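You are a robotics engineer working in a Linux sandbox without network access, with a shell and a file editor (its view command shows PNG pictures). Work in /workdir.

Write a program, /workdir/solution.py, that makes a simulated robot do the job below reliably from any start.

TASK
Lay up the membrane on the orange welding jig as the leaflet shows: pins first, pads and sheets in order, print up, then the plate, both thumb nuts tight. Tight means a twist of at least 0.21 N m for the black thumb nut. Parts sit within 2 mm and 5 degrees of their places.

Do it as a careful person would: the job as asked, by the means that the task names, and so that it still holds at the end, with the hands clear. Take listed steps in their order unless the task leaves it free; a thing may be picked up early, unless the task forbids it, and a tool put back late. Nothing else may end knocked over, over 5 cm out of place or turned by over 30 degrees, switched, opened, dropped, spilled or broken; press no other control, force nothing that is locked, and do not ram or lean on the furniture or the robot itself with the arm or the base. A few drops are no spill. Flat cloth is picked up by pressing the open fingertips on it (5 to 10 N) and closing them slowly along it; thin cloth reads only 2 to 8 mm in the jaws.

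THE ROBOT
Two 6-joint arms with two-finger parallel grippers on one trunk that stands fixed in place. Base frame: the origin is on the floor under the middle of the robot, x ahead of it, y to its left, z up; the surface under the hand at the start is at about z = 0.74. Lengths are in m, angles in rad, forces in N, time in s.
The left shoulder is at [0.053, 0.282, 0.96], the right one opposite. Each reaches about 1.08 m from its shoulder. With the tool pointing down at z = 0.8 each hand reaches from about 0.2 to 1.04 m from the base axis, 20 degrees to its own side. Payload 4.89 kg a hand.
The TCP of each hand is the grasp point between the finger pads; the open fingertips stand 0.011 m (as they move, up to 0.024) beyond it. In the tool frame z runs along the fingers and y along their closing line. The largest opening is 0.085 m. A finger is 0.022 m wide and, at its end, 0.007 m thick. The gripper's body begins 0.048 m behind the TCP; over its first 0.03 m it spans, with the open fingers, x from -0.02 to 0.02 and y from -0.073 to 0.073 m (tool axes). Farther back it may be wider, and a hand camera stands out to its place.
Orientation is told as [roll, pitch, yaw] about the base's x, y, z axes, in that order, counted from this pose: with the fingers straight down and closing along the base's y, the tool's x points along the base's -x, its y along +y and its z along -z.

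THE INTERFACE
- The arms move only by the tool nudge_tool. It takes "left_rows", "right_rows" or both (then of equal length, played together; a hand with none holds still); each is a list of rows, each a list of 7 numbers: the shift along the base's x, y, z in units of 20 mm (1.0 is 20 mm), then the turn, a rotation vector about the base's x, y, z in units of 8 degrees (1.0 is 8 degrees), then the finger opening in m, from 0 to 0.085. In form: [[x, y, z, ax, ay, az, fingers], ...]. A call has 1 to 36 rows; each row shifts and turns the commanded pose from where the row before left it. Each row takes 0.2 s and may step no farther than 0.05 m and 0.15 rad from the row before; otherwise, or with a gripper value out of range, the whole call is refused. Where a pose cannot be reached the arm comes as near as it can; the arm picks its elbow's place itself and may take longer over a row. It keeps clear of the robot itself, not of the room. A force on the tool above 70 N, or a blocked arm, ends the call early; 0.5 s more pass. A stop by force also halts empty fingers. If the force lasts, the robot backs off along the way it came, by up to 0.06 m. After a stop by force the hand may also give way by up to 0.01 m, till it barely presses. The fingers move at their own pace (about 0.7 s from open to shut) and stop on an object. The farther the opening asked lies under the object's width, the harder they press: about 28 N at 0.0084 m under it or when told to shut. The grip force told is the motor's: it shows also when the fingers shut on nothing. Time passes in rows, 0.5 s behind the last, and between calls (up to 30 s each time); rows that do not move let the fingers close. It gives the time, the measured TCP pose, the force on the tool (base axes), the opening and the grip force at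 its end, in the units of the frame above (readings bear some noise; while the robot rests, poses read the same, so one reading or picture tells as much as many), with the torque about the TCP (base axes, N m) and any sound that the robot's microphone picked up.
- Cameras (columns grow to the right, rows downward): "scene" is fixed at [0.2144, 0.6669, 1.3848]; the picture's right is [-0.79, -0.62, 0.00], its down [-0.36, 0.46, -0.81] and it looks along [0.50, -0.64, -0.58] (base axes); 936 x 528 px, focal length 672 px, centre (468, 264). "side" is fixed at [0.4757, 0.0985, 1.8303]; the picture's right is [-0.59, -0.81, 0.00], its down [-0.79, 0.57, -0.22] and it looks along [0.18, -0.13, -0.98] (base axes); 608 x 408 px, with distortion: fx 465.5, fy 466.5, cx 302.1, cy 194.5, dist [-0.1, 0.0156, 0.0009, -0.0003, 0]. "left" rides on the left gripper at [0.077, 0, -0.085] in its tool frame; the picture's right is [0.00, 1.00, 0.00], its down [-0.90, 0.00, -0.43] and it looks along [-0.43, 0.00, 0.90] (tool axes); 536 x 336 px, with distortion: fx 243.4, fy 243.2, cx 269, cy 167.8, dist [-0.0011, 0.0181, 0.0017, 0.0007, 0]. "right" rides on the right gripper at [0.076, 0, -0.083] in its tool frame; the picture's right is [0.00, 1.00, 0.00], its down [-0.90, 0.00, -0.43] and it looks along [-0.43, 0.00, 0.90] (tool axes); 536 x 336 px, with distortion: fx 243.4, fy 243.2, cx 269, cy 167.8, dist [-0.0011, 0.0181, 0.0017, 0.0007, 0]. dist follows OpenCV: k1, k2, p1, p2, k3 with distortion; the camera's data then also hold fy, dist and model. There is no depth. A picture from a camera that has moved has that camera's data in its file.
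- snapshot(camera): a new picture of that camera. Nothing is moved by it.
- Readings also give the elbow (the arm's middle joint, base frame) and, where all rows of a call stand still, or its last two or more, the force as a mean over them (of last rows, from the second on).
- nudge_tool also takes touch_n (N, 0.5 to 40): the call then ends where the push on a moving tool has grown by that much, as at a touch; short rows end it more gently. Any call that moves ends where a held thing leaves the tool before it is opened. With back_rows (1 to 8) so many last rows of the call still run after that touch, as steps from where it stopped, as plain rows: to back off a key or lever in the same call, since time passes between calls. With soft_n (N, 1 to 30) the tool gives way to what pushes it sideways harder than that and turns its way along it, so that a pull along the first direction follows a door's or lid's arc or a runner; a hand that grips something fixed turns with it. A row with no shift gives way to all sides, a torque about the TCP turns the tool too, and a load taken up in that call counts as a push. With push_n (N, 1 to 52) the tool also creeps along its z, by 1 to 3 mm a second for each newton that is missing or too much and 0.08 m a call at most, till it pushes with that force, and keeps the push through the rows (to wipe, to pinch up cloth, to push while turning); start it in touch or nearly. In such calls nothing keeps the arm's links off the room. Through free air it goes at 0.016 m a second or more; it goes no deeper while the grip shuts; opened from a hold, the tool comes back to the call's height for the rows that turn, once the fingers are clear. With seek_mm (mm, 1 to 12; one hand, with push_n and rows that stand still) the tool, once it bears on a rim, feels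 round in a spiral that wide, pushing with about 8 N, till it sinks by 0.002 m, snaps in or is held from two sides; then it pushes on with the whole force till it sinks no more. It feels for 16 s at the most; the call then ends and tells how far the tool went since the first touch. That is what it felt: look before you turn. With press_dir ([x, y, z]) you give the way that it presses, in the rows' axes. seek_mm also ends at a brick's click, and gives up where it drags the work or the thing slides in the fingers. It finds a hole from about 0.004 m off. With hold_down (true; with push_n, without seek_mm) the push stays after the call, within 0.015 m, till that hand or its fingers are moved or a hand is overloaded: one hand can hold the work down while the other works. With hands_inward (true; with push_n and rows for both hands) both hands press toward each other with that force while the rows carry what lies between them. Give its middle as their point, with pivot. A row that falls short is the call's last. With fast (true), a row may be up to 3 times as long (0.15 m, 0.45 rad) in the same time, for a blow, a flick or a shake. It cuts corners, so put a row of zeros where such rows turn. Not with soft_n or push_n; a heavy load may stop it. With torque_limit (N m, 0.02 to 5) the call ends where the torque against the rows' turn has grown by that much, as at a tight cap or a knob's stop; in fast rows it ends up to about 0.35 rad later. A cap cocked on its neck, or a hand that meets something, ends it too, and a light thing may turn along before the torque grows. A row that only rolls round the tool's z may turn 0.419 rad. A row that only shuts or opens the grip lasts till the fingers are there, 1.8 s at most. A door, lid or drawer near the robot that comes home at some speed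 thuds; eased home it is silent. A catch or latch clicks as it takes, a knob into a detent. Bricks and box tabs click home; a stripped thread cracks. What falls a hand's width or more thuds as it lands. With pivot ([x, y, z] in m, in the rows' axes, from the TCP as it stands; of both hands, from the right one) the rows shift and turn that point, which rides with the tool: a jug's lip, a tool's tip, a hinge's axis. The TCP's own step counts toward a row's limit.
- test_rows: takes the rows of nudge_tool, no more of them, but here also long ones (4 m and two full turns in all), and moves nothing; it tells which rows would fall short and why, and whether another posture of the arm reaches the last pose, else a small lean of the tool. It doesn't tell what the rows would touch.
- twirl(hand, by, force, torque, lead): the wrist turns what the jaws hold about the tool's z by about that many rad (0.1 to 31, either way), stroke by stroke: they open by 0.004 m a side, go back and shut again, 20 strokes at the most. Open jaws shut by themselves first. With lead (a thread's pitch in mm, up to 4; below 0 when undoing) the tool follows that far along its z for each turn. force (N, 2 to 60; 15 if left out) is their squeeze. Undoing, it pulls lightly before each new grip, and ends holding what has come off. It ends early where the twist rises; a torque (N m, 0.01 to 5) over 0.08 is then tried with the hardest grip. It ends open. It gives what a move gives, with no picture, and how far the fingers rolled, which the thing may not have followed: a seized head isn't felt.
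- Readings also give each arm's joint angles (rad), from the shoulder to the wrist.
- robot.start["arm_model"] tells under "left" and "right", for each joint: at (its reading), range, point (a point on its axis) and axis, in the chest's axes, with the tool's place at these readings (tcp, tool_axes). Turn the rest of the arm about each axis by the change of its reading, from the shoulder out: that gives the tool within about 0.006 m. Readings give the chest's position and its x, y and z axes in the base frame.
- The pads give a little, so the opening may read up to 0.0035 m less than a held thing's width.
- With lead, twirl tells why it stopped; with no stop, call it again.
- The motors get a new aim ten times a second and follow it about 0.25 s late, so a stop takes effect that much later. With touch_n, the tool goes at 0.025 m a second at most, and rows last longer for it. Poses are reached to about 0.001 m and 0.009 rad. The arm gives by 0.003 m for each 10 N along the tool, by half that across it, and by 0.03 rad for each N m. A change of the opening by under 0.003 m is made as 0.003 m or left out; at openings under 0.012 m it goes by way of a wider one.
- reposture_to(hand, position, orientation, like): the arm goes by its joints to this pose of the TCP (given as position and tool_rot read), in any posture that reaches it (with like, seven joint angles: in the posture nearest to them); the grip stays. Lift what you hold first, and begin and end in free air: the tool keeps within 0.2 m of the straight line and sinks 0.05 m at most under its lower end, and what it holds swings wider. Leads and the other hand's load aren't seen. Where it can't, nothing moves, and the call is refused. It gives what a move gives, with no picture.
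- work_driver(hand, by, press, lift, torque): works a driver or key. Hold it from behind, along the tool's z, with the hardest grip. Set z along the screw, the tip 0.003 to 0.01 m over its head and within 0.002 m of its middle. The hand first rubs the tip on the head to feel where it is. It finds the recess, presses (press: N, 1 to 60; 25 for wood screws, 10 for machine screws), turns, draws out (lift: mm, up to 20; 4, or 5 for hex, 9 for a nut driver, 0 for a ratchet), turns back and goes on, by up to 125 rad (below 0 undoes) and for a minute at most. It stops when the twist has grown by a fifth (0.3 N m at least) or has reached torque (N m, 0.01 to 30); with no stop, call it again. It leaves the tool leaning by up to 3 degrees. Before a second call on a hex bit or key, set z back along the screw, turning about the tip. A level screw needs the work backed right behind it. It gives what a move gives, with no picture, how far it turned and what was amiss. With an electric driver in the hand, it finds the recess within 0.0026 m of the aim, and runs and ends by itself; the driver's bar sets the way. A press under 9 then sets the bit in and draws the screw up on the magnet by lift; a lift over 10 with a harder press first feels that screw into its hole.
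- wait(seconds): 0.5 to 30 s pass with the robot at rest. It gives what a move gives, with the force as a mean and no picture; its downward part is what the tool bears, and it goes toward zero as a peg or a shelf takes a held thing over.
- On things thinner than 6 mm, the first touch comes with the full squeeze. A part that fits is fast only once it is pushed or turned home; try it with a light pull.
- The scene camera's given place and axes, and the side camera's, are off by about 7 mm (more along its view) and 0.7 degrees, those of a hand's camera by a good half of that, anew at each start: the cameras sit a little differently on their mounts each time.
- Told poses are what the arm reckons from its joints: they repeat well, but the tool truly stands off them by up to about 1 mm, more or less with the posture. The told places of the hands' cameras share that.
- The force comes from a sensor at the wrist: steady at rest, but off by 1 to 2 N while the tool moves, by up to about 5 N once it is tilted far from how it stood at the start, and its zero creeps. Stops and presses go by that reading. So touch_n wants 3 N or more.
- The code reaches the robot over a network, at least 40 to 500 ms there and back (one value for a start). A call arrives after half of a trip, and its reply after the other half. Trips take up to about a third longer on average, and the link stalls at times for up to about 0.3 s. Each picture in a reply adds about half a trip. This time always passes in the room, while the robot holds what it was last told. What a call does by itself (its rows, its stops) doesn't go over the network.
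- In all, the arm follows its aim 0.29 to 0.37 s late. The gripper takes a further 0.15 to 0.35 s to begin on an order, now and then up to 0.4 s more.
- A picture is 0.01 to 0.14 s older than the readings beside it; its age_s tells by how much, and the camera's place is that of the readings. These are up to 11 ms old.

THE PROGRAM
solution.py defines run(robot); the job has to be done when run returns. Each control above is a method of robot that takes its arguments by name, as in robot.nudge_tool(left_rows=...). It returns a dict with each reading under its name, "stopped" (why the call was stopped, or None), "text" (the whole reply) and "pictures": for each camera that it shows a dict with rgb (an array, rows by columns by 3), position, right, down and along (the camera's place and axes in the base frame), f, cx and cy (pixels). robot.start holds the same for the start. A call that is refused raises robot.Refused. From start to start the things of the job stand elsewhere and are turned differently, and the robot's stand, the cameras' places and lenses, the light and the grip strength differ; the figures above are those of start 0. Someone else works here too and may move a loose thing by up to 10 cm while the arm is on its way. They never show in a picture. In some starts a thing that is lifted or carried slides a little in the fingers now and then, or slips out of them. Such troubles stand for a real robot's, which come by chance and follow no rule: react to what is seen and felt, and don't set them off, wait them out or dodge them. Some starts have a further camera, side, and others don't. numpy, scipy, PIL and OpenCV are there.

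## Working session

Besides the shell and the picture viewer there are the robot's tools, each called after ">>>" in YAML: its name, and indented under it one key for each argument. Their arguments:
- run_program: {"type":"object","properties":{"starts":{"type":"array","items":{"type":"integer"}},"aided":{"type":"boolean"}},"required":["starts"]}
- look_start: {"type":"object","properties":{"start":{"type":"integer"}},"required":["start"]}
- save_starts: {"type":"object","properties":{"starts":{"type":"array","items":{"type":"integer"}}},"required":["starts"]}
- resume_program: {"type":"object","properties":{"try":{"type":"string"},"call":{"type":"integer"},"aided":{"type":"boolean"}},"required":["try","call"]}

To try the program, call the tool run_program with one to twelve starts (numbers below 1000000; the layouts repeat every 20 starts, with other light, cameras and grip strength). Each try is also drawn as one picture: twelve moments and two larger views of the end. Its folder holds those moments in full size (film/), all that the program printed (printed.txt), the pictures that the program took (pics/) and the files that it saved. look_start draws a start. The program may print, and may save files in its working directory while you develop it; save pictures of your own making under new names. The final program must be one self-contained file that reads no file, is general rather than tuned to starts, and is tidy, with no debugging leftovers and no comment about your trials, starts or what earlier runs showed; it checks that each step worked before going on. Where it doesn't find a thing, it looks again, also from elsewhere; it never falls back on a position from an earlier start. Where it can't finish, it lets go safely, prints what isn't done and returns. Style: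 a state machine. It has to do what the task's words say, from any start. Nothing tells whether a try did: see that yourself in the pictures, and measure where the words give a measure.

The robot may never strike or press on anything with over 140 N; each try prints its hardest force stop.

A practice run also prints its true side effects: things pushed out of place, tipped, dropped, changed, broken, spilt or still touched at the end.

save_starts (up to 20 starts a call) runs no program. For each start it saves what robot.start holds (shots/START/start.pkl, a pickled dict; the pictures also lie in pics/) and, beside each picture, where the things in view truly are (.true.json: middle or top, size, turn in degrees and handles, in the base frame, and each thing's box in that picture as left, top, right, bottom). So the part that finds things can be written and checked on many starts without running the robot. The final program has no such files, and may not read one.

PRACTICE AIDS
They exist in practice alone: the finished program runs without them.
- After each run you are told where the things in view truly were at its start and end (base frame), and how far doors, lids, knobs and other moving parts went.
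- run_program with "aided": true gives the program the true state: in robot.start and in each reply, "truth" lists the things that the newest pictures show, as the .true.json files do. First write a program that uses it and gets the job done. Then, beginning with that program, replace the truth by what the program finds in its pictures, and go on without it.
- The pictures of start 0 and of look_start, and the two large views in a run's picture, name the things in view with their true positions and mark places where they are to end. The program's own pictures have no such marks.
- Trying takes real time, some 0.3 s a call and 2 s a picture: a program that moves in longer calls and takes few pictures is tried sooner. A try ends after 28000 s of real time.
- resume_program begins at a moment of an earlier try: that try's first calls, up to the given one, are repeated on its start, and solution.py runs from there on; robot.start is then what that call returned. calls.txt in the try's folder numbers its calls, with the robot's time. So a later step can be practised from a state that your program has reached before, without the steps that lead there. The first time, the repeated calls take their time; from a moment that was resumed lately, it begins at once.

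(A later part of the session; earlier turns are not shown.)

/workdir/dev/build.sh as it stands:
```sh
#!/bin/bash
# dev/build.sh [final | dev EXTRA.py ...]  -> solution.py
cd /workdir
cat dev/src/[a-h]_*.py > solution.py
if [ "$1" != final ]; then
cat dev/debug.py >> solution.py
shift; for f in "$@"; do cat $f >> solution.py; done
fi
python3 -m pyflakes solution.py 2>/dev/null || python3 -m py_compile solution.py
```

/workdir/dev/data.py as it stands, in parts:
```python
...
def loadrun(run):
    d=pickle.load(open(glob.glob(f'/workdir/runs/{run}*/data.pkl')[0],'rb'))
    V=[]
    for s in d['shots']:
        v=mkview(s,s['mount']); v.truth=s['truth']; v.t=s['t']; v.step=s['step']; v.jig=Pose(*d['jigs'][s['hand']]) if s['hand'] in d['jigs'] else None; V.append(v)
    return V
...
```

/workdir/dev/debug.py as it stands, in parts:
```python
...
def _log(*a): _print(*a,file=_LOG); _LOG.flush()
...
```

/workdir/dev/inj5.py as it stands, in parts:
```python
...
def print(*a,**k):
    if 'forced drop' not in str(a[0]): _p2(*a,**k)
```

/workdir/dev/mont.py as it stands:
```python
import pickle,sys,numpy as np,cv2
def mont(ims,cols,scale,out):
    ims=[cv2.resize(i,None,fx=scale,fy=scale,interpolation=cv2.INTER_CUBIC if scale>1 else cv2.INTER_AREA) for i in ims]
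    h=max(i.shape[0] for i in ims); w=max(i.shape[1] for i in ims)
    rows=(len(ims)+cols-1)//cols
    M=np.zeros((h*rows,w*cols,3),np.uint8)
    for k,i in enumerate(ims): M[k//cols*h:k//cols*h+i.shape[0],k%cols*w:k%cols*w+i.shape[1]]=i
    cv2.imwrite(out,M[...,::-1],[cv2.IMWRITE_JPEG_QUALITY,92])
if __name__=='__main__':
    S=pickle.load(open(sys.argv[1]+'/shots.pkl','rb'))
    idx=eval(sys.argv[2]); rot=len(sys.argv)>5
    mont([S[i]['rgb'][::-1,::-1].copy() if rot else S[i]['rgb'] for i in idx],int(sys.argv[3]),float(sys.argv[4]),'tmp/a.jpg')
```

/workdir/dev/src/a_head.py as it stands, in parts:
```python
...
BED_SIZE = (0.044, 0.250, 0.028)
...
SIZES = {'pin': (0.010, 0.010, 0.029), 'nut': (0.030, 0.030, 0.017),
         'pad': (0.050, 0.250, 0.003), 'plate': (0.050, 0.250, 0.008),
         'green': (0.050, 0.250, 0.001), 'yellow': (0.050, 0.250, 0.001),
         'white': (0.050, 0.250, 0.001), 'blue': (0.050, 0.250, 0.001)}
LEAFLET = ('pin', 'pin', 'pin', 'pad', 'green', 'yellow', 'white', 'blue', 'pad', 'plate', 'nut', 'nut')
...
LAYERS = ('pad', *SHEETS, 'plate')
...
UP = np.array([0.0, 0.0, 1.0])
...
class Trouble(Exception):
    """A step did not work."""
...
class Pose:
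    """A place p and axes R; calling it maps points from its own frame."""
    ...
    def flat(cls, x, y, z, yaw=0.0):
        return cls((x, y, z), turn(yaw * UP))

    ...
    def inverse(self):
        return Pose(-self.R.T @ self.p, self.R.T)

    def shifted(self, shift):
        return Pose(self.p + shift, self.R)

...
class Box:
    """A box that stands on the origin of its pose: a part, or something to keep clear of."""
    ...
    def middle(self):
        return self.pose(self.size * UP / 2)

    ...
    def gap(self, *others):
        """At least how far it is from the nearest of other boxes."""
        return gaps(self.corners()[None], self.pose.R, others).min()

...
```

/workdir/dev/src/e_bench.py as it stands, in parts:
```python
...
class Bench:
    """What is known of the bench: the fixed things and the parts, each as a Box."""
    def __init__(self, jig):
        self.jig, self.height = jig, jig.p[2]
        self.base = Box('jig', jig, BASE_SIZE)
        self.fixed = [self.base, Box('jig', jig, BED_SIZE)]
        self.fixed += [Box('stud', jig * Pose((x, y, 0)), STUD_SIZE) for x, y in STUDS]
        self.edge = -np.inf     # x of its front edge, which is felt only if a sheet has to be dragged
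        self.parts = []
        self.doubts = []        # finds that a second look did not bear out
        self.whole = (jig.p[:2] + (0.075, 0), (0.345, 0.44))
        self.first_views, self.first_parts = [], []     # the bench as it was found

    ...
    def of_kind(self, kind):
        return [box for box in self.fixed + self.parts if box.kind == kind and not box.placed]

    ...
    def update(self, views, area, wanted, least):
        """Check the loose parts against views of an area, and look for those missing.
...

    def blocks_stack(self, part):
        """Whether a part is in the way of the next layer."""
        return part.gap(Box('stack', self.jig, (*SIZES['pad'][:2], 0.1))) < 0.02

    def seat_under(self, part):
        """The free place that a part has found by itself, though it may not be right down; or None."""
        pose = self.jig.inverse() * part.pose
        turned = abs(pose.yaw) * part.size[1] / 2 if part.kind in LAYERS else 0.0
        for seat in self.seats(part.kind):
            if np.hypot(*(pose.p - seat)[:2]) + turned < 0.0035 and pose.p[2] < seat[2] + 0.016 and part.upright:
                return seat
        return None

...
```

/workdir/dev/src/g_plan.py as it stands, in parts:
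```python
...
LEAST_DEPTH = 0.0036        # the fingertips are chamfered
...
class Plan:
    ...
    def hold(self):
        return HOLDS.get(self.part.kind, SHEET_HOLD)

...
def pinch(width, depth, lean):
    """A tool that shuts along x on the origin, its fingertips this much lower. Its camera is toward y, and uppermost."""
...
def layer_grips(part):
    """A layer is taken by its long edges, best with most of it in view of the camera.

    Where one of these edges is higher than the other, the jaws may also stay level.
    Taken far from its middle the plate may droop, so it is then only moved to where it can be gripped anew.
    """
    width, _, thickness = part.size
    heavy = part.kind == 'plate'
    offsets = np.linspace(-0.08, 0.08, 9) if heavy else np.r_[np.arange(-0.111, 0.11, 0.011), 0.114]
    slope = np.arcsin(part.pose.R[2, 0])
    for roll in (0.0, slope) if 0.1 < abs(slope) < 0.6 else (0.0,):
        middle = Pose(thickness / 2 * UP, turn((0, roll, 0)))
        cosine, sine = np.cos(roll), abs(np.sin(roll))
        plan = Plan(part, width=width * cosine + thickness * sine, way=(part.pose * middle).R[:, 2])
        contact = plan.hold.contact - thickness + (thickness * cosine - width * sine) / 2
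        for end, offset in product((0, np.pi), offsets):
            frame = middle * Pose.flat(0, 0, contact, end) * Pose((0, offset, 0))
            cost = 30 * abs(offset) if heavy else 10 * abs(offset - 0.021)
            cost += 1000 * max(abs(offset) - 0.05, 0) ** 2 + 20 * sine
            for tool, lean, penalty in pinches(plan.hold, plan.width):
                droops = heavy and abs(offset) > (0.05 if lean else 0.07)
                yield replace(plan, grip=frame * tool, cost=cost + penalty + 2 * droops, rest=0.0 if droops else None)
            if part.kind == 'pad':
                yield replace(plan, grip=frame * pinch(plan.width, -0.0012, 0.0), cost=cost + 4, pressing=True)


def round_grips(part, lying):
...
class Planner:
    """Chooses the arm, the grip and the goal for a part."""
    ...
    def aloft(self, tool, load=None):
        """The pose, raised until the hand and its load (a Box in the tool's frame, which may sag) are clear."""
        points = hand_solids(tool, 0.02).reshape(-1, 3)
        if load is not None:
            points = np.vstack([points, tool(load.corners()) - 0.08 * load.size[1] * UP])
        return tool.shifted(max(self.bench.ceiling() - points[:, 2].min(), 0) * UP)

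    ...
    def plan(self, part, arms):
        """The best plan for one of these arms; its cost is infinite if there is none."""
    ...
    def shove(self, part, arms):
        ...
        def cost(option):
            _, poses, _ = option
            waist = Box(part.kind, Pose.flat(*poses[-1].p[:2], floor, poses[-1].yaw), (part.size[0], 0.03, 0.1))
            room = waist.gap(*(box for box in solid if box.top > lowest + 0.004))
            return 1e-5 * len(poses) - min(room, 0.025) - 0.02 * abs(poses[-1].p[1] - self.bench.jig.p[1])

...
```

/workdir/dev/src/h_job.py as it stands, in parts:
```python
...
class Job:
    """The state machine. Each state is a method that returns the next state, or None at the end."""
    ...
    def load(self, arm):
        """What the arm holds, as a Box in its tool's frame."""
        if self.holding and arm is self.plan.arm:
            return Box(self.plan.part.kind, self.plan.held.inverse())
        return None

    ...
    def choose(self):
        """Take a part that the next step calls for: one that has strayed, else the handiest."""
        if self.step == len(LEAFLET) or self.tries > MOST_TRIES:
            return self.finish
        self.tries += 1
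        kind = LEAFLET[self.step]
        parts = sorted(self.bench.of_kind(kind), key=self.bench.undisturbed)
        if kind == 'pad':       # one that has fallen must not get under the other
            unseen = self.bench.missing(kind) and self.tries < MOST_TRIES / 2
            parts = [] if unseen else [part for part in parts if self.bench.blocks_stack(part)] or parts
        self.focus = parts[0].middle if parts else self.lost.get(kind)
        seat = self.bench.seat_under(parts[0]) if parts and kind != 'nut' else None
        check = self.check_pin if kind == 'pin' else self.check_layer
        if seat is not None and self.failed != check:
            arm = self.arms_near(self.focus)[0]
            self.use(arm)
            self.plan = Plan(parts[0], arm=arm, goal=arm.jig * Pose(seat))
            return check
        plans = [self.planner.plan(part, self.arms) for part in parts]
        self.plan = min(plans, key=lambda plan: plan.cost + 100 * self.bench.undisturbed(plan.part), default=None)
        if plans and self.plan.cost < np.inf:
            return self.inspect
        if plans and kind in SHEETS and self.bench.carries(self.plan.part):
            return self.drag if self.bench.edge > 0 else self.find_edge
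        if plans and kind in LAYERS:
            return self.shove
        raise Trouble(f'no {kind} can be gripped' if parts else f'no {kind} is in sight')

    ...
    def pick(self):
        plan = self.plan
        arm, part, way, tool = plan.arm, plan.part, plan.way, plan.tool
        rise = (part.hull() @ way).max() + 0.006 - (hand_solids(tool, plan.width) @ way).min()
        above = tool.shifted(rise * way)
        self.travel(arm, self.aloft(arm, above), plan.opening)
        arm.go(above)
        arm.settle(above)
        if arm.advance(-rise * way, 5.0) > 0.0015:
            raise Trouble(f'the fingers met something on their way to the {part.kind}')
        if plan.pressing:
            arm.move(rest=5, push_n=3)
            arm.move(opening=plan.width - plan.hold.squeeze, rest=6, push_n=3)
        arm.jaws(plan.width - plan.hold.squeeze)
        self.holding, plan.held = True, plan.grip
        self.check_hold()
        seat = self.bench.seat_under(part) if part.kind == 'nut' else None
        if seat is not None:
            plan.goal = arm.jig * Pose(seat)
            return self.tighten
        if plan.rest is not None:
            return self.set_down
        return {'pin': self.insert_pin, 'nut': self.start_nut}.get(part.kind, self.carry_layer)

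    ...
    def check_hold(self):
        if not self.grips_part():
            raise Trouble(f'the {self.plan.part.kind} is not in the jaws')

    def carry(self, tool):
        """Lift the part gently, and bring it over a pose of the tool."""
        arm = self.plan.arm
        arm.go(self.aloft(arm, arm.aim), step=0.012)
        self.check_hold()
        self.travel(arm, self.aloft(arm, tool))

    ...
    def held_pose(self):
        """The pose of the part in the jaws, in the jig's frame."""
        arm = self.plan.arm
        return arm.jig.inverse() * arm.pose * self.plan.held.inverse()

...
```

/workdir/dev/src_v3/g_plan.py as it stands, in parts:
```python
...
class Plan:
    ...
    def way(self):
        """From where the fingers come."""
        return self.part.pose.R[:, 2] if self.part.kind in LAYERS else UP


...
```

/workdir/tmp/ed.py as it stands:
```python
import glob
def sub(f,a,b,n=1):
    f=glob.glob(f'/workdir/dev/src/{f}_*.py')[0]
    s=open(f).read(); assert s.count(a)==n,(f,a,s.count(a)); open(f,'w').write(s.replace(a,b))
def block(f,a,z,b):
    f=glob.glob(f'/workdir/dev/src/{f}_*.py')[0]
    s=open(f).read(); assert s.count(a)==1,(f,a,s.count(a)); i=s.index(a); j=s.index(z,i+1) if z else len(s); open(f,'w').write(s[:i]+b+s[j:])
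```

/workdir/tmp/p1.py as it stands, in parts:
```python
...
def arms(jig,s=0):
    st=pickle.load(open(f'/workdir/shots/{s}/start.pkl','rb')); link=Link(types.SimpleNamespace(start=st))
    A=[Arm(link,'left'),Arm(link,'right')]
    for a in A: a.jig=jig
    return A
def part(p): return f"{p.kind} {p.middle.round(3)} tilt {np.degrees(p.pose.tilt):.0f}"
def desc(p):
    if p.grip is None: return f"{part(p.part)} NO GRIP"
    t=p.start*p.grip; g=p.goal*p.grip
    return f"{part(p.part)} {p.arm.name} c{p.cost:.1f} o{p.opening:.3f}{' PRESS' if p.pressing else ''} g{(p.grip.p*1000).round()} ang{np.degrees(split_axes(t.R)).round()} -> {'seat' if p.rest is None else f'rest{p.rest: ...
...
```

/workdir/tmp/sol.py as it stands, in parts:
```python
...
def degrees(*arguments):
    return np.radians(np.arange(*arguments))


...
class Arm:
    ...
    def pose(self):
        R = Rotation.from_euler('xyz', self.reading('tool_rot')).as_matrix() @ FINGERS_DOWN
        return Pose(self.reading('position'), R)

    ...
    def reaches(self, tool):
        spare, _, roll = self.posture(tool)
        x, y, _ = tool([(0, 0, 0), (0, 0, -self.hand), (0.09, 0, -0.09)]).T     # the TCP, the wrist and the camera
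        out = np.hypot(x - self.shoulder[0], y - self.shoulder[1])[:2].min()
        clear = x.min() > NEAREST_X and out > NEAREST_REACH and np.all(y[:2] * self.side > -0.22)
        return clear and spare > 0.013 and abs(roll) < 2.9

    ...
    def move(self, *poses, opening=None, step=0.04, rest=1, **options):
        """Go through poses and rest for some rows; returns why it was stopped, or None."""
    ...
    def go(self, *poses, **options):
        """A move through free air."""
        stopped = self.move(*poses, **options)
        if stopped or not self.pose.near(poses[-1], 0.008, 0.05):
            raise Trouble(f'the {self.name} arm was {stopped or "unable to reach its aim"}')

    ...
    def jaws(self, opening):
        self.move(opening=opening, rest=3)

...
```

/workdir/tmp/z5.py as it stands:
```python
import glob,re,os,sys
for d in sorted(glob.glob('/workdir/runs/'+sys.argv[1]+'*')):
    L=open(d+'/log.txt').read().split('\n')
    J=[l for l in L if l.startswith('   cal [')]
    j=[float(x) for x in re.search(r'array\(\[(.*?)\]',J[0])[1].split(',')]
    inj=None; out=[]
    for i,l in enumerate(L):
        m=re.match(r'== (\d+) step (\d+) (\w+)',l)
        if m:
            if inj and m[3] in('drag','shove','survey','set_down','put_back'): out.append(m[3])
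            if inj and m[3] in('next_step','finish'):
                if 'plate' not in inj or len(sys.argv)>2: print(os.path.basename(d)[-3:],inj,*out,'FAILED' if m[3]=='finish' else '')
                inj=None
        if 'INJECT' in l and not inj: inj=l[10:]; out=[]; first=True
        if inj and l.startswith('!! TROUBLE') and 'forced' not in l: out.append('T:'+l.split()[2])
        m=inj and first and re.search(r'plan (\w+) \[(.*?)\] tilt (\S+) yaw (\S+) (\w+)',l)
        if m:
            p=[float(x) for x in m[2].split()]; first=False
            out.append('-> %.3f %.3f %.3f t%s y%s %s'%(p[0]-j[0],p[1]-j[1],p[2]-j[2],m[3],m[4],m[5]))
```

```bash
cd /workdir; tmp/py tmp/z5.py 033 | cut -c1-240; for s in 306 316 301; do echo "=== $s"; grep -n "INJECT\|TROUBLE\|slid to\|   plan " runs/033_start$s/log.txt | sed 's/ err .*//; s/ -> seat[^t]*truth/ truth/' | cut -c1-170 | awk '{a[NR]=$0} /INJECT/{l=NR} END{for(i=l;i<=NR&&i<l+14;i++)print a[i]}'; done
```

```text
301 pad at [-0.013  0.076  0.075] -> -0.045 0.080 0.026 t16 y-4 left T:carry_layer 
301 green at [ 0.065 -0.006  0.045] -> 0.071 -0.007 0.009 t18 y-0 NO drag drag shove 
301 white at [ 0.066 -0.071  0.045] -> 0.072 -0.070 0.022 t19 y0 right 
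301 pad at [ 0.023 -0.027  0.075] -> 0.067 -0.024 0.011 t19 y1 NO shove shove shove T:shove shove T:shove shove T:shove shove T:shove shove T:shove shove T:shove shove T:shove FAILED
306 pad at [ 0.019 -0.049  0.075] -> 0.027 -0.054 0.028 t27 y-2 NO shove shove 
306 green at [ 0.066 -0.057  0.045] -> 0.064 -0.052 0.017 t2 y1 right 
306 white at [ 0.069 -0.052  0.045] -> 0.067 -0.052 0.017 t2 y-1 right 
306 pad at [-0.024  0.021  0.075] -> -0.065 0.025 0.011 t19 y-0 NO shove shove shove shove shove shove shove shove shove shove shove shove shove T:shove shove T:shove FAILED
307 pad at [ 0.011 -0.05   0.075] -> 0.033 -0.053 0.025 t26 y1 right 
307 green at [ 0.066 -0.067  0.045] -> 0.071 -0.067 0.008 t18 y0 NO drag drag 
307 white at [ 0.07  -0.013  0.045] -> 0.069 -0.015 0.009 t18 y-0 NO drag drag shove 
307 pad at [-0.022  0.035  0.075] -> -0.068 0.040 0.011 t17 y-1 NO shove shove 
308 pad at [0.015 0.057 0.075] survey T:choose survey T:choose -> 0.026 0.060 0.034 t54 y5 NO shove T:pick 
308 green at [ 0.068 -0.034  0.045] -> 0.067 -0.034 0.013 t3 y4 right shove drag drag shove T:shove 
308 white at [ 0.067 -0.006  0.045] -> 0.067 -0.007 0.013 t2 y2 NO shove drag 
308 pad at [ 0.011 -0.053  0.075] survey T:choose survey -> 0.030 -0.054 0.027 t47 y-0 NO shove shove 
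316 pad at [-0.014 -0.009  0.075] -> -0.064 -0.011 0.011 t19 y-0 NO shove 
316 green at [ 0.064 -0.003  0.045] -> 0.071 -0.004 0.008 t18 y0 NO drag drag drag shove 
316 white at [ 0.065 -0.008  0.045] -> 0.070 -0.007 0.008 t18 y-0 NO drag shove T:check_layer T:lay_layer T:check_layer T:check_layer T:check_layer T:pick T:check_layer FAILED
318 pad at [ 0.023 -0.07   0.075] -> 0.051 -0.079 0.015 t1 y1 left 
318 green at [ 0.063 -0.058  0.045] -> 0.065 -0.060 0.013 t3 y-2 right 
318 white at [ 0.063 -0.055  0.045] -> 0.067 -0.052 0.013 t2 y-4 right 
318 pad at [0.011 0.038 0.075] survey T:choose -> 0.034 0.039 0.029 t44 y-180 left T:inspect 
=== 306
650:!! INJECT pad at [-0.024  0.021  0.075]
670:   plan pad [ 0.7064 -0.0078  0.7492] tilt 19 yaw -0 NO GRIP truth [0.705, -0.008, 0.75] yaw -91.0 tilt 160
677:   slid to pad [ 0.6669 -0.0222  0.7492] tilt 19 yaw 19 edge -inf
694:   plan pad [ 0.6975 -0.0086  0.7479] tilt 13 yaw 3 NO GRIP truth [0.696, -0.009, 0.749] yaw -87.0 tilt 166
701:   slid to pad [0.6948 0.0463 0.7479] tilt 13 yaw 3 edge -inf
717:   plan pad [0.6929 0.0469 0.7465] tilt 14 yaw 0 NO GRIP truth [0.692, 0.047, 0.748] yaw -90.0 tilt 166
724:   slid to pad [0.6615 0.0362 0.7465] tilt 14 yaw 15 edge -inf
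741:   plan pad [0.675  0.0422 0.7404] tilt 1 yaw 8 NO GRIP truth [0.674, 0.042, 0.741] yaw -82.0 tilt 180
748:   slid to pad [0.6529 0.2057 0.7404] tilt 1 yaw 8 edge -inf
764:   plan pad [0.6512 0.2016 0.7409] tilt 1 yaw 8 NO GRIP truth [0.65, 0.201, 0.741] yaw -82.0 tilt 180
771:   slid to pad [0.6282 0.365  0.7409] tilt 1 yaw 8 edge -inf
787:   plan pad [0.6298 0.3618 0.7409] tilt 1 yaw 8 NO GRIP truth [0.65, 0.201, 0.741] yaw -82.0 tilt 180
794:   slid to pad [0.607  0.5252 0.7409] tilt 1 yaw 8 edge -inf
810:   plan pad [0.6084 0.5225 0.7407] tilt 1 yaw 8 NO GRIP truth [0.608, 0.522, 0.741] yaw -82.0 tilt 180
=== 316
534:!! INJECT white at [ 0.065 -0.008  0.045]
554:   plan white [0.7397 0.109  0.7483] tilt 18 yaw -0 NO GRIP truth [0.74, 0.11, 0.748] yaw -90.0 tilt 17
561:   slid to white [0.7197 0.109  0.7483] tilt 18 yaw -0 edge 0.335
578:   plan white [0.7243 0.1083 0.7534] tilt 2 yaw -0 NO GRIP truth [0.724, 0.11, 0.752] yaw -90.0 tilt 0
585:   slid to white [0.7246 0.1983 0.7534] tilt 2 yaw -0 edge 0.335
601:   plan white [0.7193 0.1965 0.753 ] tilt 1 yaw 3 left c4.8 o0.064 g[-0. 72. 18.] ang[-87.  20.   2.] truth [0.72, 0.198, 0.752] yaw -87.0 tilt 0
610:   plan white [0.7195 0.1962 0.7527] tilt 1 yaw 3 left c4.8 o0.064 g[-0. 75. 20.] ang[-87.  20.   2.] truth [0.72, 0.198, 0.752] yaw -87.0 tilt 0
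651:!! TROUBLE check_layer the white does not lie flat on the stack
669:   plan white [0.6687 0.1162 0.7839] tilt 12 yaw -0 right c2.6 o0.064 g[ -0. -54.  18.] ang[ 90.  -3. -11.] truth [0.669, 0.117, 0.783] yaw -90.0 tilt 12
679:   plan white [0.6692 0.1169 0.7842] tilt 11 yaw 0 right c2.5 o0.064 g[ -0. -54.  18.] ang[ 90.  -3. -11.] truth [0.669, 0.117, 0.783] yaw -90.0 tilt 12
699:!! TROUBLE lay_layer the white is not in the jaws
719:   plan white [0.6731 0.1176 0.789 ] tilt 13 yaw 2 right c1.7 o0.064 g[ -0. -54.  13.] ang[92. -6. 12.] truth [0.673, 0.118, 0.788] yaw -88.0 tilt 13
728:   plan white [0.6734 0.1178 0.7892] tilt 14 yaw 2 right c1.6 o0.064 g[ -0. -54.  13.] ang[91. -6. 12.] truth [0.673, 0.118, 0.788] yaw -88.0 tilt 13
759:!! TROUBLE check_layer the white does not lie flat on the stack
=== 301
740:!! INJECT pad at [ 0.023 -0.027  0.075]
760:   plan pad [ 0.636  -0.008   0.7504] tilt 19 yaw 1 NO GRIP truth [0.635, -0.008, 0.75] yaw -89.0 tilt 161
767:   slid to pad [ 0.6446 -0.0059  0.7504] tilt 19 yaw 5 edge 0.234
783:   plan pad [ 0.6354 -0.0087  0.7518] tilt 14 yaw -172 NO GRIP truth [0.634, -0.009, 0.751] yaw -82.0 tilt 167
790:   slid to pad [ 0.643  -0.0632  0.7518] tilt 14 yaw -172 edge 0.234
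806:   plan pad [ 0.6424 -0.0632  0.7503] tilt 12 yaw 7 NO GRIP truth [0.641, -0.063, 0.75] yaw -83.0 tilt 168
808:!! TROUBLE shove the pad can be neither gripped nor shoved
825:   plan pad [ 0.6424 -0.0634  0.7501] tilt 12 yaw 7 NO GRIP truth [0.641, -0.063, 0.75] yaw -83.0 tilt 168
827:!! TROUBLE shove the pad can be neither gripped nor shoved
844:   plan pad [ 0.6424 -0.0633  0.7499] tilt 13 yaw 7 NO GRIP truth [0.641, -0.063, 0.75] yaw -83.0 tilt 168
846:!! TROUBLE shove the pad can be neither gripped nor shoved
863:   plan pad [ 0.6422 -0.0633  0.7503] tilt 12 yaw 7 NO GRIP truth [0.641, -0.063, 0.75] yaw -83.0 tilt 168
865:!! TROUBLE shove the pad can be neither gripped nor shoved
882:   plan pad [ 0.6425 -0.0632  0.7501] tilt 13 yaw 7 NO GRIP truth [0.641, -0.063, 0.75] yaw -83.0 tilt 168
```

View /workdir/runs/033_start316/film.png

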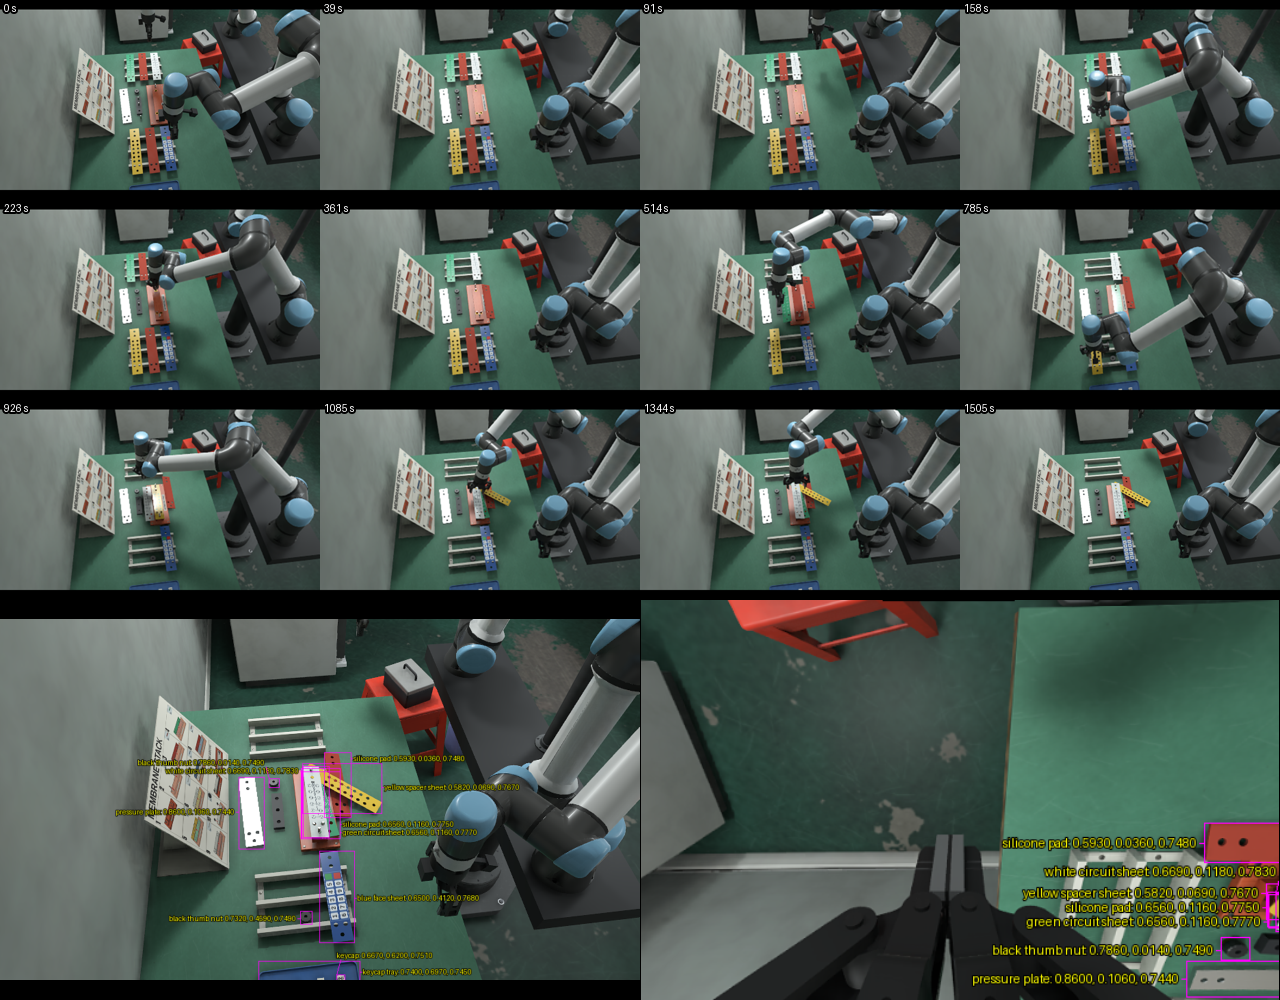

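```bash
cd /workdir && cat > tmp/q4.py <<'E'
from data import *
print(pinch(0.05,-0.0012,0.0).p, pinch(0.05,0.004,0.0).p)
E
tmp/py tmp/q4.py; grep -l PRESS runs/*/log.txt | head; cat tmp/p1.py | head -40
```

```text
[ -0.     600.011    0.0223] [-0.      0.      0.0171]
from u7 import *
import sys,types
def arms(jig,s=0):
    st=pickle.load(open(f'/workdir/shots/{s}/start.pkl','rb')); link=Link(types.SimpleNamespace(start=st))
    A=[Arm(link,'left'),Arm(link,'right')]
    for a in A: a.jig=jig
    return A
def part(p): return f"{p.kind} {p.middle.round(3)} tilt {np.degrees(p.pose.tilt):.0f}"
def desc(p):
    if p.grip is None: return f"{part(p.part)} NO GRIP"
    t=p.start*p.grip; g=p.goal*p.grip
    return f"{part(p.part)} {p.arm.name} c{p.cost:.1f} o{p.opening:.3f}{' PRESS' if p.pressing else ''} g{(p.grip.p*1000).round()} ang{np.degrees(split_axes(t.R)).round()} -> {'seat' if p.rest is None else f'rest{p.rest:.1f}'} {p.goal.p.round(3)} ang{np.degrees(split_axes(g.R)).round()}"
def cached(s):
    fn=f'/workdir/tmp/b2_{s}.pkl'
    if not os.path.exists(fn):
        J,V,T=loadc(s); b=first(V); b.first_views=[]; pickle.dump(b,open(fn,'wb'))
    return pickle.load(open(fn,'rb'))
if __name__=='__main__':
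  for s in map(int,sys.argv[1:]):
    b=cached(s); A=arms(b.jig,s%20); P=Planner(b); print('start',s)
    for kind in LEAFLET:
        if not b.of_kind(kind): print('   none',kind); continue
        for k in range(4):
            t=time.time(); plans=[P.plan(p,A) for p in b.of_kind(kind)]; p=min(plans,key=lambda p:p.cost+100*b.undisturbed(p.part))
            if p.cost>2.2 or time.time()-t>4 or s==20: print('  ',desc(p),f'{time.time()-t:.1f}s')
            if p.cost==np.inf: break
            p.part.pose=p.goal
            if p.rest is None: p.part.placed=True; break
```

```bash
cd /workdir && cat > tmp/e_a3.py <<'E'
from ed import *
sub('g','''                yield replace(plan, grip=frame * pinch(plan.width, -0.0012, 0.0), cost=cost + 4, pressing=True)
''','''                tool = pinch(plan.width, LEAST_DEPTH, 0.0).shifted((LEAST_DEPTH + 0.003) * UP)
                yield replace(plan, grip=frame * tool, cost=cost + 4, pressing=True)
''')
sub('g','''0.02 * abs(poses[-1].p[1] - self.bench.jig.p[1])''','''0.02 * min(abs(poses[-1].p[1] - self.bench.jig.p[1]), 0.09)''')
sub('h','''        arm = self.plan.arm
        arm.go(self.aloft(arm, arm.aim), step=0.012)
        self.check_hold()
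''','''        arm, part, jig = self.plan.arm, self.plan.part, self.bench.jig
        if part.kind in LAYERS and part.top < jig.p[2] + BED_SIZE[2] + 0.003 and part.gap(self.bench.stack) < 0.003:
            arm.go(arm.aim.shifted((np.copysign(0.007, part.middle[0] - jig.p[0]), 0, 0)))      # out from under the stack
        arm.go(self.aloft(arm, arm.aim), step=0.012)
        self.check_hold()
''')
sub('h','''if self.bench.blocks_stack(part)] or parts''','''if part.gap(self.bench.stack) < 0.02] or parts''')
block('e','    def blocks_stack(','    def seat_under(','')
sub('e','''        self.fixed = [self.base, Box('jig', jig, BED_SIZE)]
''','''        self.stack = Box('stack', jig, (*SIZES['pad'][:2], 0.1))        # the room that the layers need
        self.fixed = [self.base, Box('jig', jig, BED_SIZE)]
''')
E
cd tmp && ./py e_a3.py && cd .. && cat > tmp/x5.py <<'E'
from p1 import *
for run in sys.argv[1:]:
    D=pickle.load(open(glob.glob(f'/workdir/runs/{run}*/data.pkl')[0],'rb'))
    V=loadrun(run); W=[v for v in V if v.tag=='survey'][:14]
    jig=Pose(*D['jigs']['left']); b=Bench(jig); b.update(W,b.whole,'pin',1.0); del V,W
    A=arms(b.jig,int(run.split('start')[1])%20); seen=[]
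    for s in D['shots']:
        if not s['parts'] or LEAFLET[min(s['step'],11)]!='pad': continue
        b.parts=[Box(k,Pose(p,R),placed=pl) for k,p,R,pl in s['parts']]
        for q in b.of_kind('pad'):
            if q.middle[2]<0.765 and not any(np.linalg.norm(q.middle-m)<0.003 for m in seen):
                seen.append(q.middle); print(run,(q.middle-jig.p).round(3),round(np.degrees(q.pose.yaw)),desc(Planner(b).plan(q,A)),flush=True)
E
tmp/py tmp/x5.py 033_start301 033_start306 028_start306 033_start307 033_start316
```

```text
033_start301 [ 0.075 -0.022  0.011] 5 pad [ 0.645 -0.006  0.75 ] tilt 19 right c5.0 o0.064 PRESS g[ -0. -65.  24.] ang[95. -1. 19.] -> seat [0.569 0.016 0.774] ang[90.  0.  0.]
033_start301 [ 0.074 -0.08   0.013] -172 pad [ 0.643 -0.063  0.752] tilt 14 left c4.6 o0.064 PRESS g[-0. 21. 24.] ang[98.  0. 14.] -> seat [0.569 0.016 0.774] ang[-90.   0.   0.]
033_start306 [ 0.031 -0.055  0.026] 0 pad [ 0.802 -0.087  0.765] tilt 27 NO GRIP
033_start306 [ 0.038 -0.055  0.023] -2 pad [ 0.809 -0.087  0.761] tilt 26 right c4.1 o0.064 g[-0.  9. 20.] ang[-97.  21.  24.] -> seat [ 0.771 -0.032  0.766] ang[-90.  20.   0.]
033_start306 [-0.104  0.01   0.011] 19 pad [ 0.667 -0.022  0.749] tilt 19 left c4.4 o0.064 PRESS g[-0. 21. 24.] ang[-71.   6. -18.] -> seat [ 0.771 -0.032  0.773] ang[-90.   0.   0.]
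033_start306 [-0.076  0.079  0.009] 3 pad [0.695 0.046 0.748] tilt 13 left c4.7 o0.064 PRESS g[-0. 21. 24.] ang[-87.   0. -13.] -> seat [ 0.771 -0.032  0.773] ang[-90.   0.   0.]
033_start306 [-0.11   0.069  0.008] 15 pad [0.661 0.036 0.747] tilt 14 left c4.5 o0.064 PRESS g[-0. 21. 24.] ang[-75.   4. -14.] -> seat [ 0.771 -0.032  0.773] ang[-90.   0.   0.]
033_start306 [-0.118  0.238  0.002] 8 pad [0.653 0.206 0.74 ] tilt 1 left c4.9 o0.064 PRESS g[-0. 21. 24.] ang[-82.   0.   1.] -> seat [ 0.771 -0.032  0.773] ang[-90.   0.   0.]
033_start306 [-0.143  0.397  0.003] 8 pad [0.628 0.365 0.741] tilt 1 left c5.4 o0.064 PRESS g[-0. 21. 24.] ang[-82.   0.   1.] -> seat [ 0.771 -0.032  0.773] ang[-90.   0.   0.]
033_start306 [-0.164  0.558  0.002] 8 pad [0.607 0.525 0.741] tilt 1 left c5.9 o0.064 PRESS g[-0. 21. 24.] ang[-82.   0.   1.] -> seat [ 0.771 -0.032  0.773] ang[-90.   0.   0.]
033_start306 [-0.186  0.718  0.002] 8 pad [0.585 0.686 0.741] tilt 1 left c6.4 o0.064 PRESS g[-0. 21. 24.] ang[-82.  -0.   1.] -> seat [ 0.771 -0.032  0.773] ang[-90.   0.   0.]
033_start306 [-0.209  0.875  0.002] 8 pad [0.562 0.842 0.741] tilt 1 left c6.9 o0.064 PRESS g[ -0. -21.  24.] ang[98.  0.  1.] -> seat [ 0.771 -0.032  0.773] ang[90.  0.  0.]
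033_start306 [-0.229  1.032  0.002] 8 pad [0.542 1.    0.741] tilt 1 left c7.3 o0.064 PRESS g[ -0. -21.  24.] ang[98.  0.  1.] -> seat [ 0.771 -0.032  0.773] ang[90.  0.  0.]
033_start306 [-0.252  1.19   0.002] 8 pad [0.52  1.157 0.741] tilt 1 left c7.9 o0.064 PRESS g[ -0. -21.  24.] ang[98. -0.  1.] -> seat [ 0.771 -0.032  0.773] ang[90.  0.  0.]
033_start306 [-0.268  1.308  0.002] 8 pad [0.503 1.275 0.741] tilt 1 left c10.4 o0.064 PRESS g[ -0. -78.  24.] ang[-82.   0.   1.] -> seat [ 0.771 -0.032  0.773] ang[-90.   0.   0.]
033_start306 [-0.277  1.372  0.002] 8 pad [0.494 1.34  0.74 ] tilt 1 NO GRIP
033_start306 [-0.276  1.367  0.002] 8 pad [0.495 1.334 0.741] tilt 1 NO GRIP
028_start306 [ 0.068 -0.034  0.013] 1 pad [ 0.839 -0.066  0.751] tilt 19 NO GRIP
028_start306 [ 0.069 -0.084  0.013] 1 pad [ 0.84  -0.116  0.751] tilt 19 right c8.1 o0.064 PRESS g[ -0. -98.  24.] ang[91. -1. 19.] -> seat [ 0.771 -0.032  0.774] ang[90.  0.  0.]
028_start306 [ 0.071 -0.085  0.01 ] 2 pad [ 0.842 -0.117  0.748] tilt 20 NO GRIP
033_start307 [ 0.033 -0.053  0.025] 1 pad [ 0.703 -0.036  0.765] tilt 26 left c5.3 o0.064 PRESS g[-0. 21. 24.] ang[-89.   0.  26.] -> seat [0.67  0.017 0.768] ang[-90.   0.   0.]
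033_start307 [-0.107  0.025  0.011] 18 pad [0.562 0.042 0.75 ] tilt 17 left c4.4 o0.064 PRESS g[-0. 21. 24.] ang[-72.   6. -16.] -> seat [0.67  0.017 0.774] ang[-90.   0.   0.]
033_start307 [-0.104  0.026  0.01 ] 23 pad [0.566 0.043 0.75 ] tilt 5 left c1.7 o0.064 g[-0. 21. 18.] ang[-67.   0.  -5.] -> seat [0.67  0.017 0.774] ang[-90.   0.   0.]
033_start316 [-0.065 -0.081  0.011] 0 pad [0.605 0.035 0.75 ] tilt 19 right c5.0 o0.064 PRESS g[ -0. -21.  24.] ang[ 90.   0. -19.] -> seat [0.67  0.116 0.768] ang[90.  0.  0.]
033_start316 [-0.077 -0.081  0.009] 0 pad [0.593 0.035 0.749] tilt 15 right c5.2 o0.064 PRESS g[ -0. -21.  24.] ang[ 90.   0. -15.] -> seat [0.67  0.116 0.768] ang[90.  0.  0.]
```

```bash
cd /workdir && cat > tmp/e_a4.py <<'E'
from ed import *
sub('g','''            if part.kind == 'pad':
                tool = pinch(plan.width, LEAST_DEPTH, 0.0).shifted((LEAST_DEPTH + 0.003) * UP)
                yield replace(plan, grip=frame * tool, cost=cost + 4, pressing=True)
''','''            for height in (0.002, 0.005) if part.kind == 'pad' and plan.way[2] > 0.99 else ():
                tool = pinch(plan.width, LEAST_DEPTH, 0.0).shifted((LEAST_DEPTH + height) * UP)
                yield replace(plan, grip=frame * tool, cost=cost + 4 + 100 * height, pressing=True)
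''')
sub('g','''    Where one of these edges is higher than the other, the jaws may also stay level.
''','''    Where one of these edges is higher than the other, the jaws may also stay level.
    A pad is just thick enough to be pinched with the fingertips pressed on what it lies on.
''')
sub('h','''            arm.move(opening=plan.width - plan.hold.squeeze, rest=6, push_n=3)
''','''            arm.move(opening=plan.width - plan.hold.squeeze, rest=6, push_n=3)
            plan.grip = plan.start.inverse() * tool.shifted((arm.pose.p - tool.p) * UP)
''')
E
cd tmp && ./py e_a4.py && cd .. && tmp/py tmp/x5.py 033_start301 028_start306 033_start307 033_start316 && cat > dev/inj6.py <<'E'

# forced drops: both pads three times in front of or behind the jig; only pins and pads and one sheet are laid
LEAFLET_FULL=LEAFLET
_carry_layer=Job.carry_layer
_DONE={}
def carry_layer(self):
    plan=self.plan; rng=_DROP['rng']; kind=plan.part.kind; arm=plan.arm; n=_DONE.get(self.step,0)
    if n<{3:1,4:1,8:3}.get(self.step,0):
        for _ in range(10):
            side=np.sign(self.held_pose().p[1])
            if kind=='pad': pose=Pose.flat([0.066,-0.066,-0.13,0.066][n+(self.step==8)],rng.uniform(-.06,.06),0.045,rng.normal(0,0.02))
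            else: pose=Pose.flat(rng.uniform(0.068,0.07),rng.uniform(-.02,0.02),0.04,rng.normal(0,0.01))
            tool=arm.jig*pose*plan.held
            if arm.reaches(tool):
                self.carry(tool); arm.go(tool); o=arm.opening
                arm.jaws(plan.width+0.008); arm.jaws(o); _DROP['n']+=1; _DONE[self.step]=n+1
                self.tries=1; self.planner.failures=set(); self.planner.outsets=[]; plan.start=None
                _log('!! INJECT',kind,'at',pose.p.round(3)); raise Trouble('forced drop')
    return _carry_layer(self)
Job.carry_layer=carry_layer
_choose=Job.choose
def choose(self): return self.finish if self.step==9 else _choose(self)
Job.choose=choose
_p2=print
def print(*a,**k):
    if 'forced drop' not in str(a[0]): _p2(*a,**k)
E
dev/build.sh dev dev/inj6.py && echo ok
```

```text
033_start301 [ 0.075 -0.022  0.011] 5 pad [ 0.645 -0.006  0.75 ] tilt 19 NO GRIP
033_start301 [ 0.074 -0.08   0.013] -172 pad [ 0.643 -0.063  0.752] tilt 14 right c12.8 o0.063 PRESS g[ 4. 76. 17.] ang[98.  2.  0.] -> seat [0.569 0.016 0.774] ang[-90.   0.  14.]
028_start306 [ 0.068 -0.034  0.013] 1 pad [ 0.839 -0.066  0.751] tilt 19 NO GRIP
028_start306 [ 0.069 -0.084  0.013] 1 pad [ 0.84  -0.116  0.751] tilt 19 NO GRIP
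028_start306 [ 0.071 -0.085  0.01 ] 2 pad [ 0.842 -0.117  0.748] tilt 20 NO GRIP
033_start307 [ 0.033 -0.053  0.025] 1 pad [ 0.703 -0.036  0.765] tilt 26 right c6.5 o0.064 g[ -0. -95.  20.] ang[ 98. -30.  24.] -> seat [0.67  0.017 0.768] ang[ 90. -29.  -0.]
033_start307 [-0.107  0.025  0.011] 18 pad [0.562 0.042 0.75 ] tilt 17 NO GRIP
033_start307 [-0.104  0.026  0.01 ] 23 pad [0.566 0.043 0.75 ] tilt 5 left c1.7 o0.064 g[-0. 21. 18.] ang[-67.   0.  -5.] -> seat [0.67  0.017 0.774] ang[-90.   0.   0.]
033_start316 [-0.065 -0.081  0.011] 0 pad [0.605 0.035 0.75 ] tilt 19 NO GRIP
033_start316 [-0.077 -0.081  0.009] 0 pad [0.593 0.035 0.749] tilt 15 NO GRIP
ok
```

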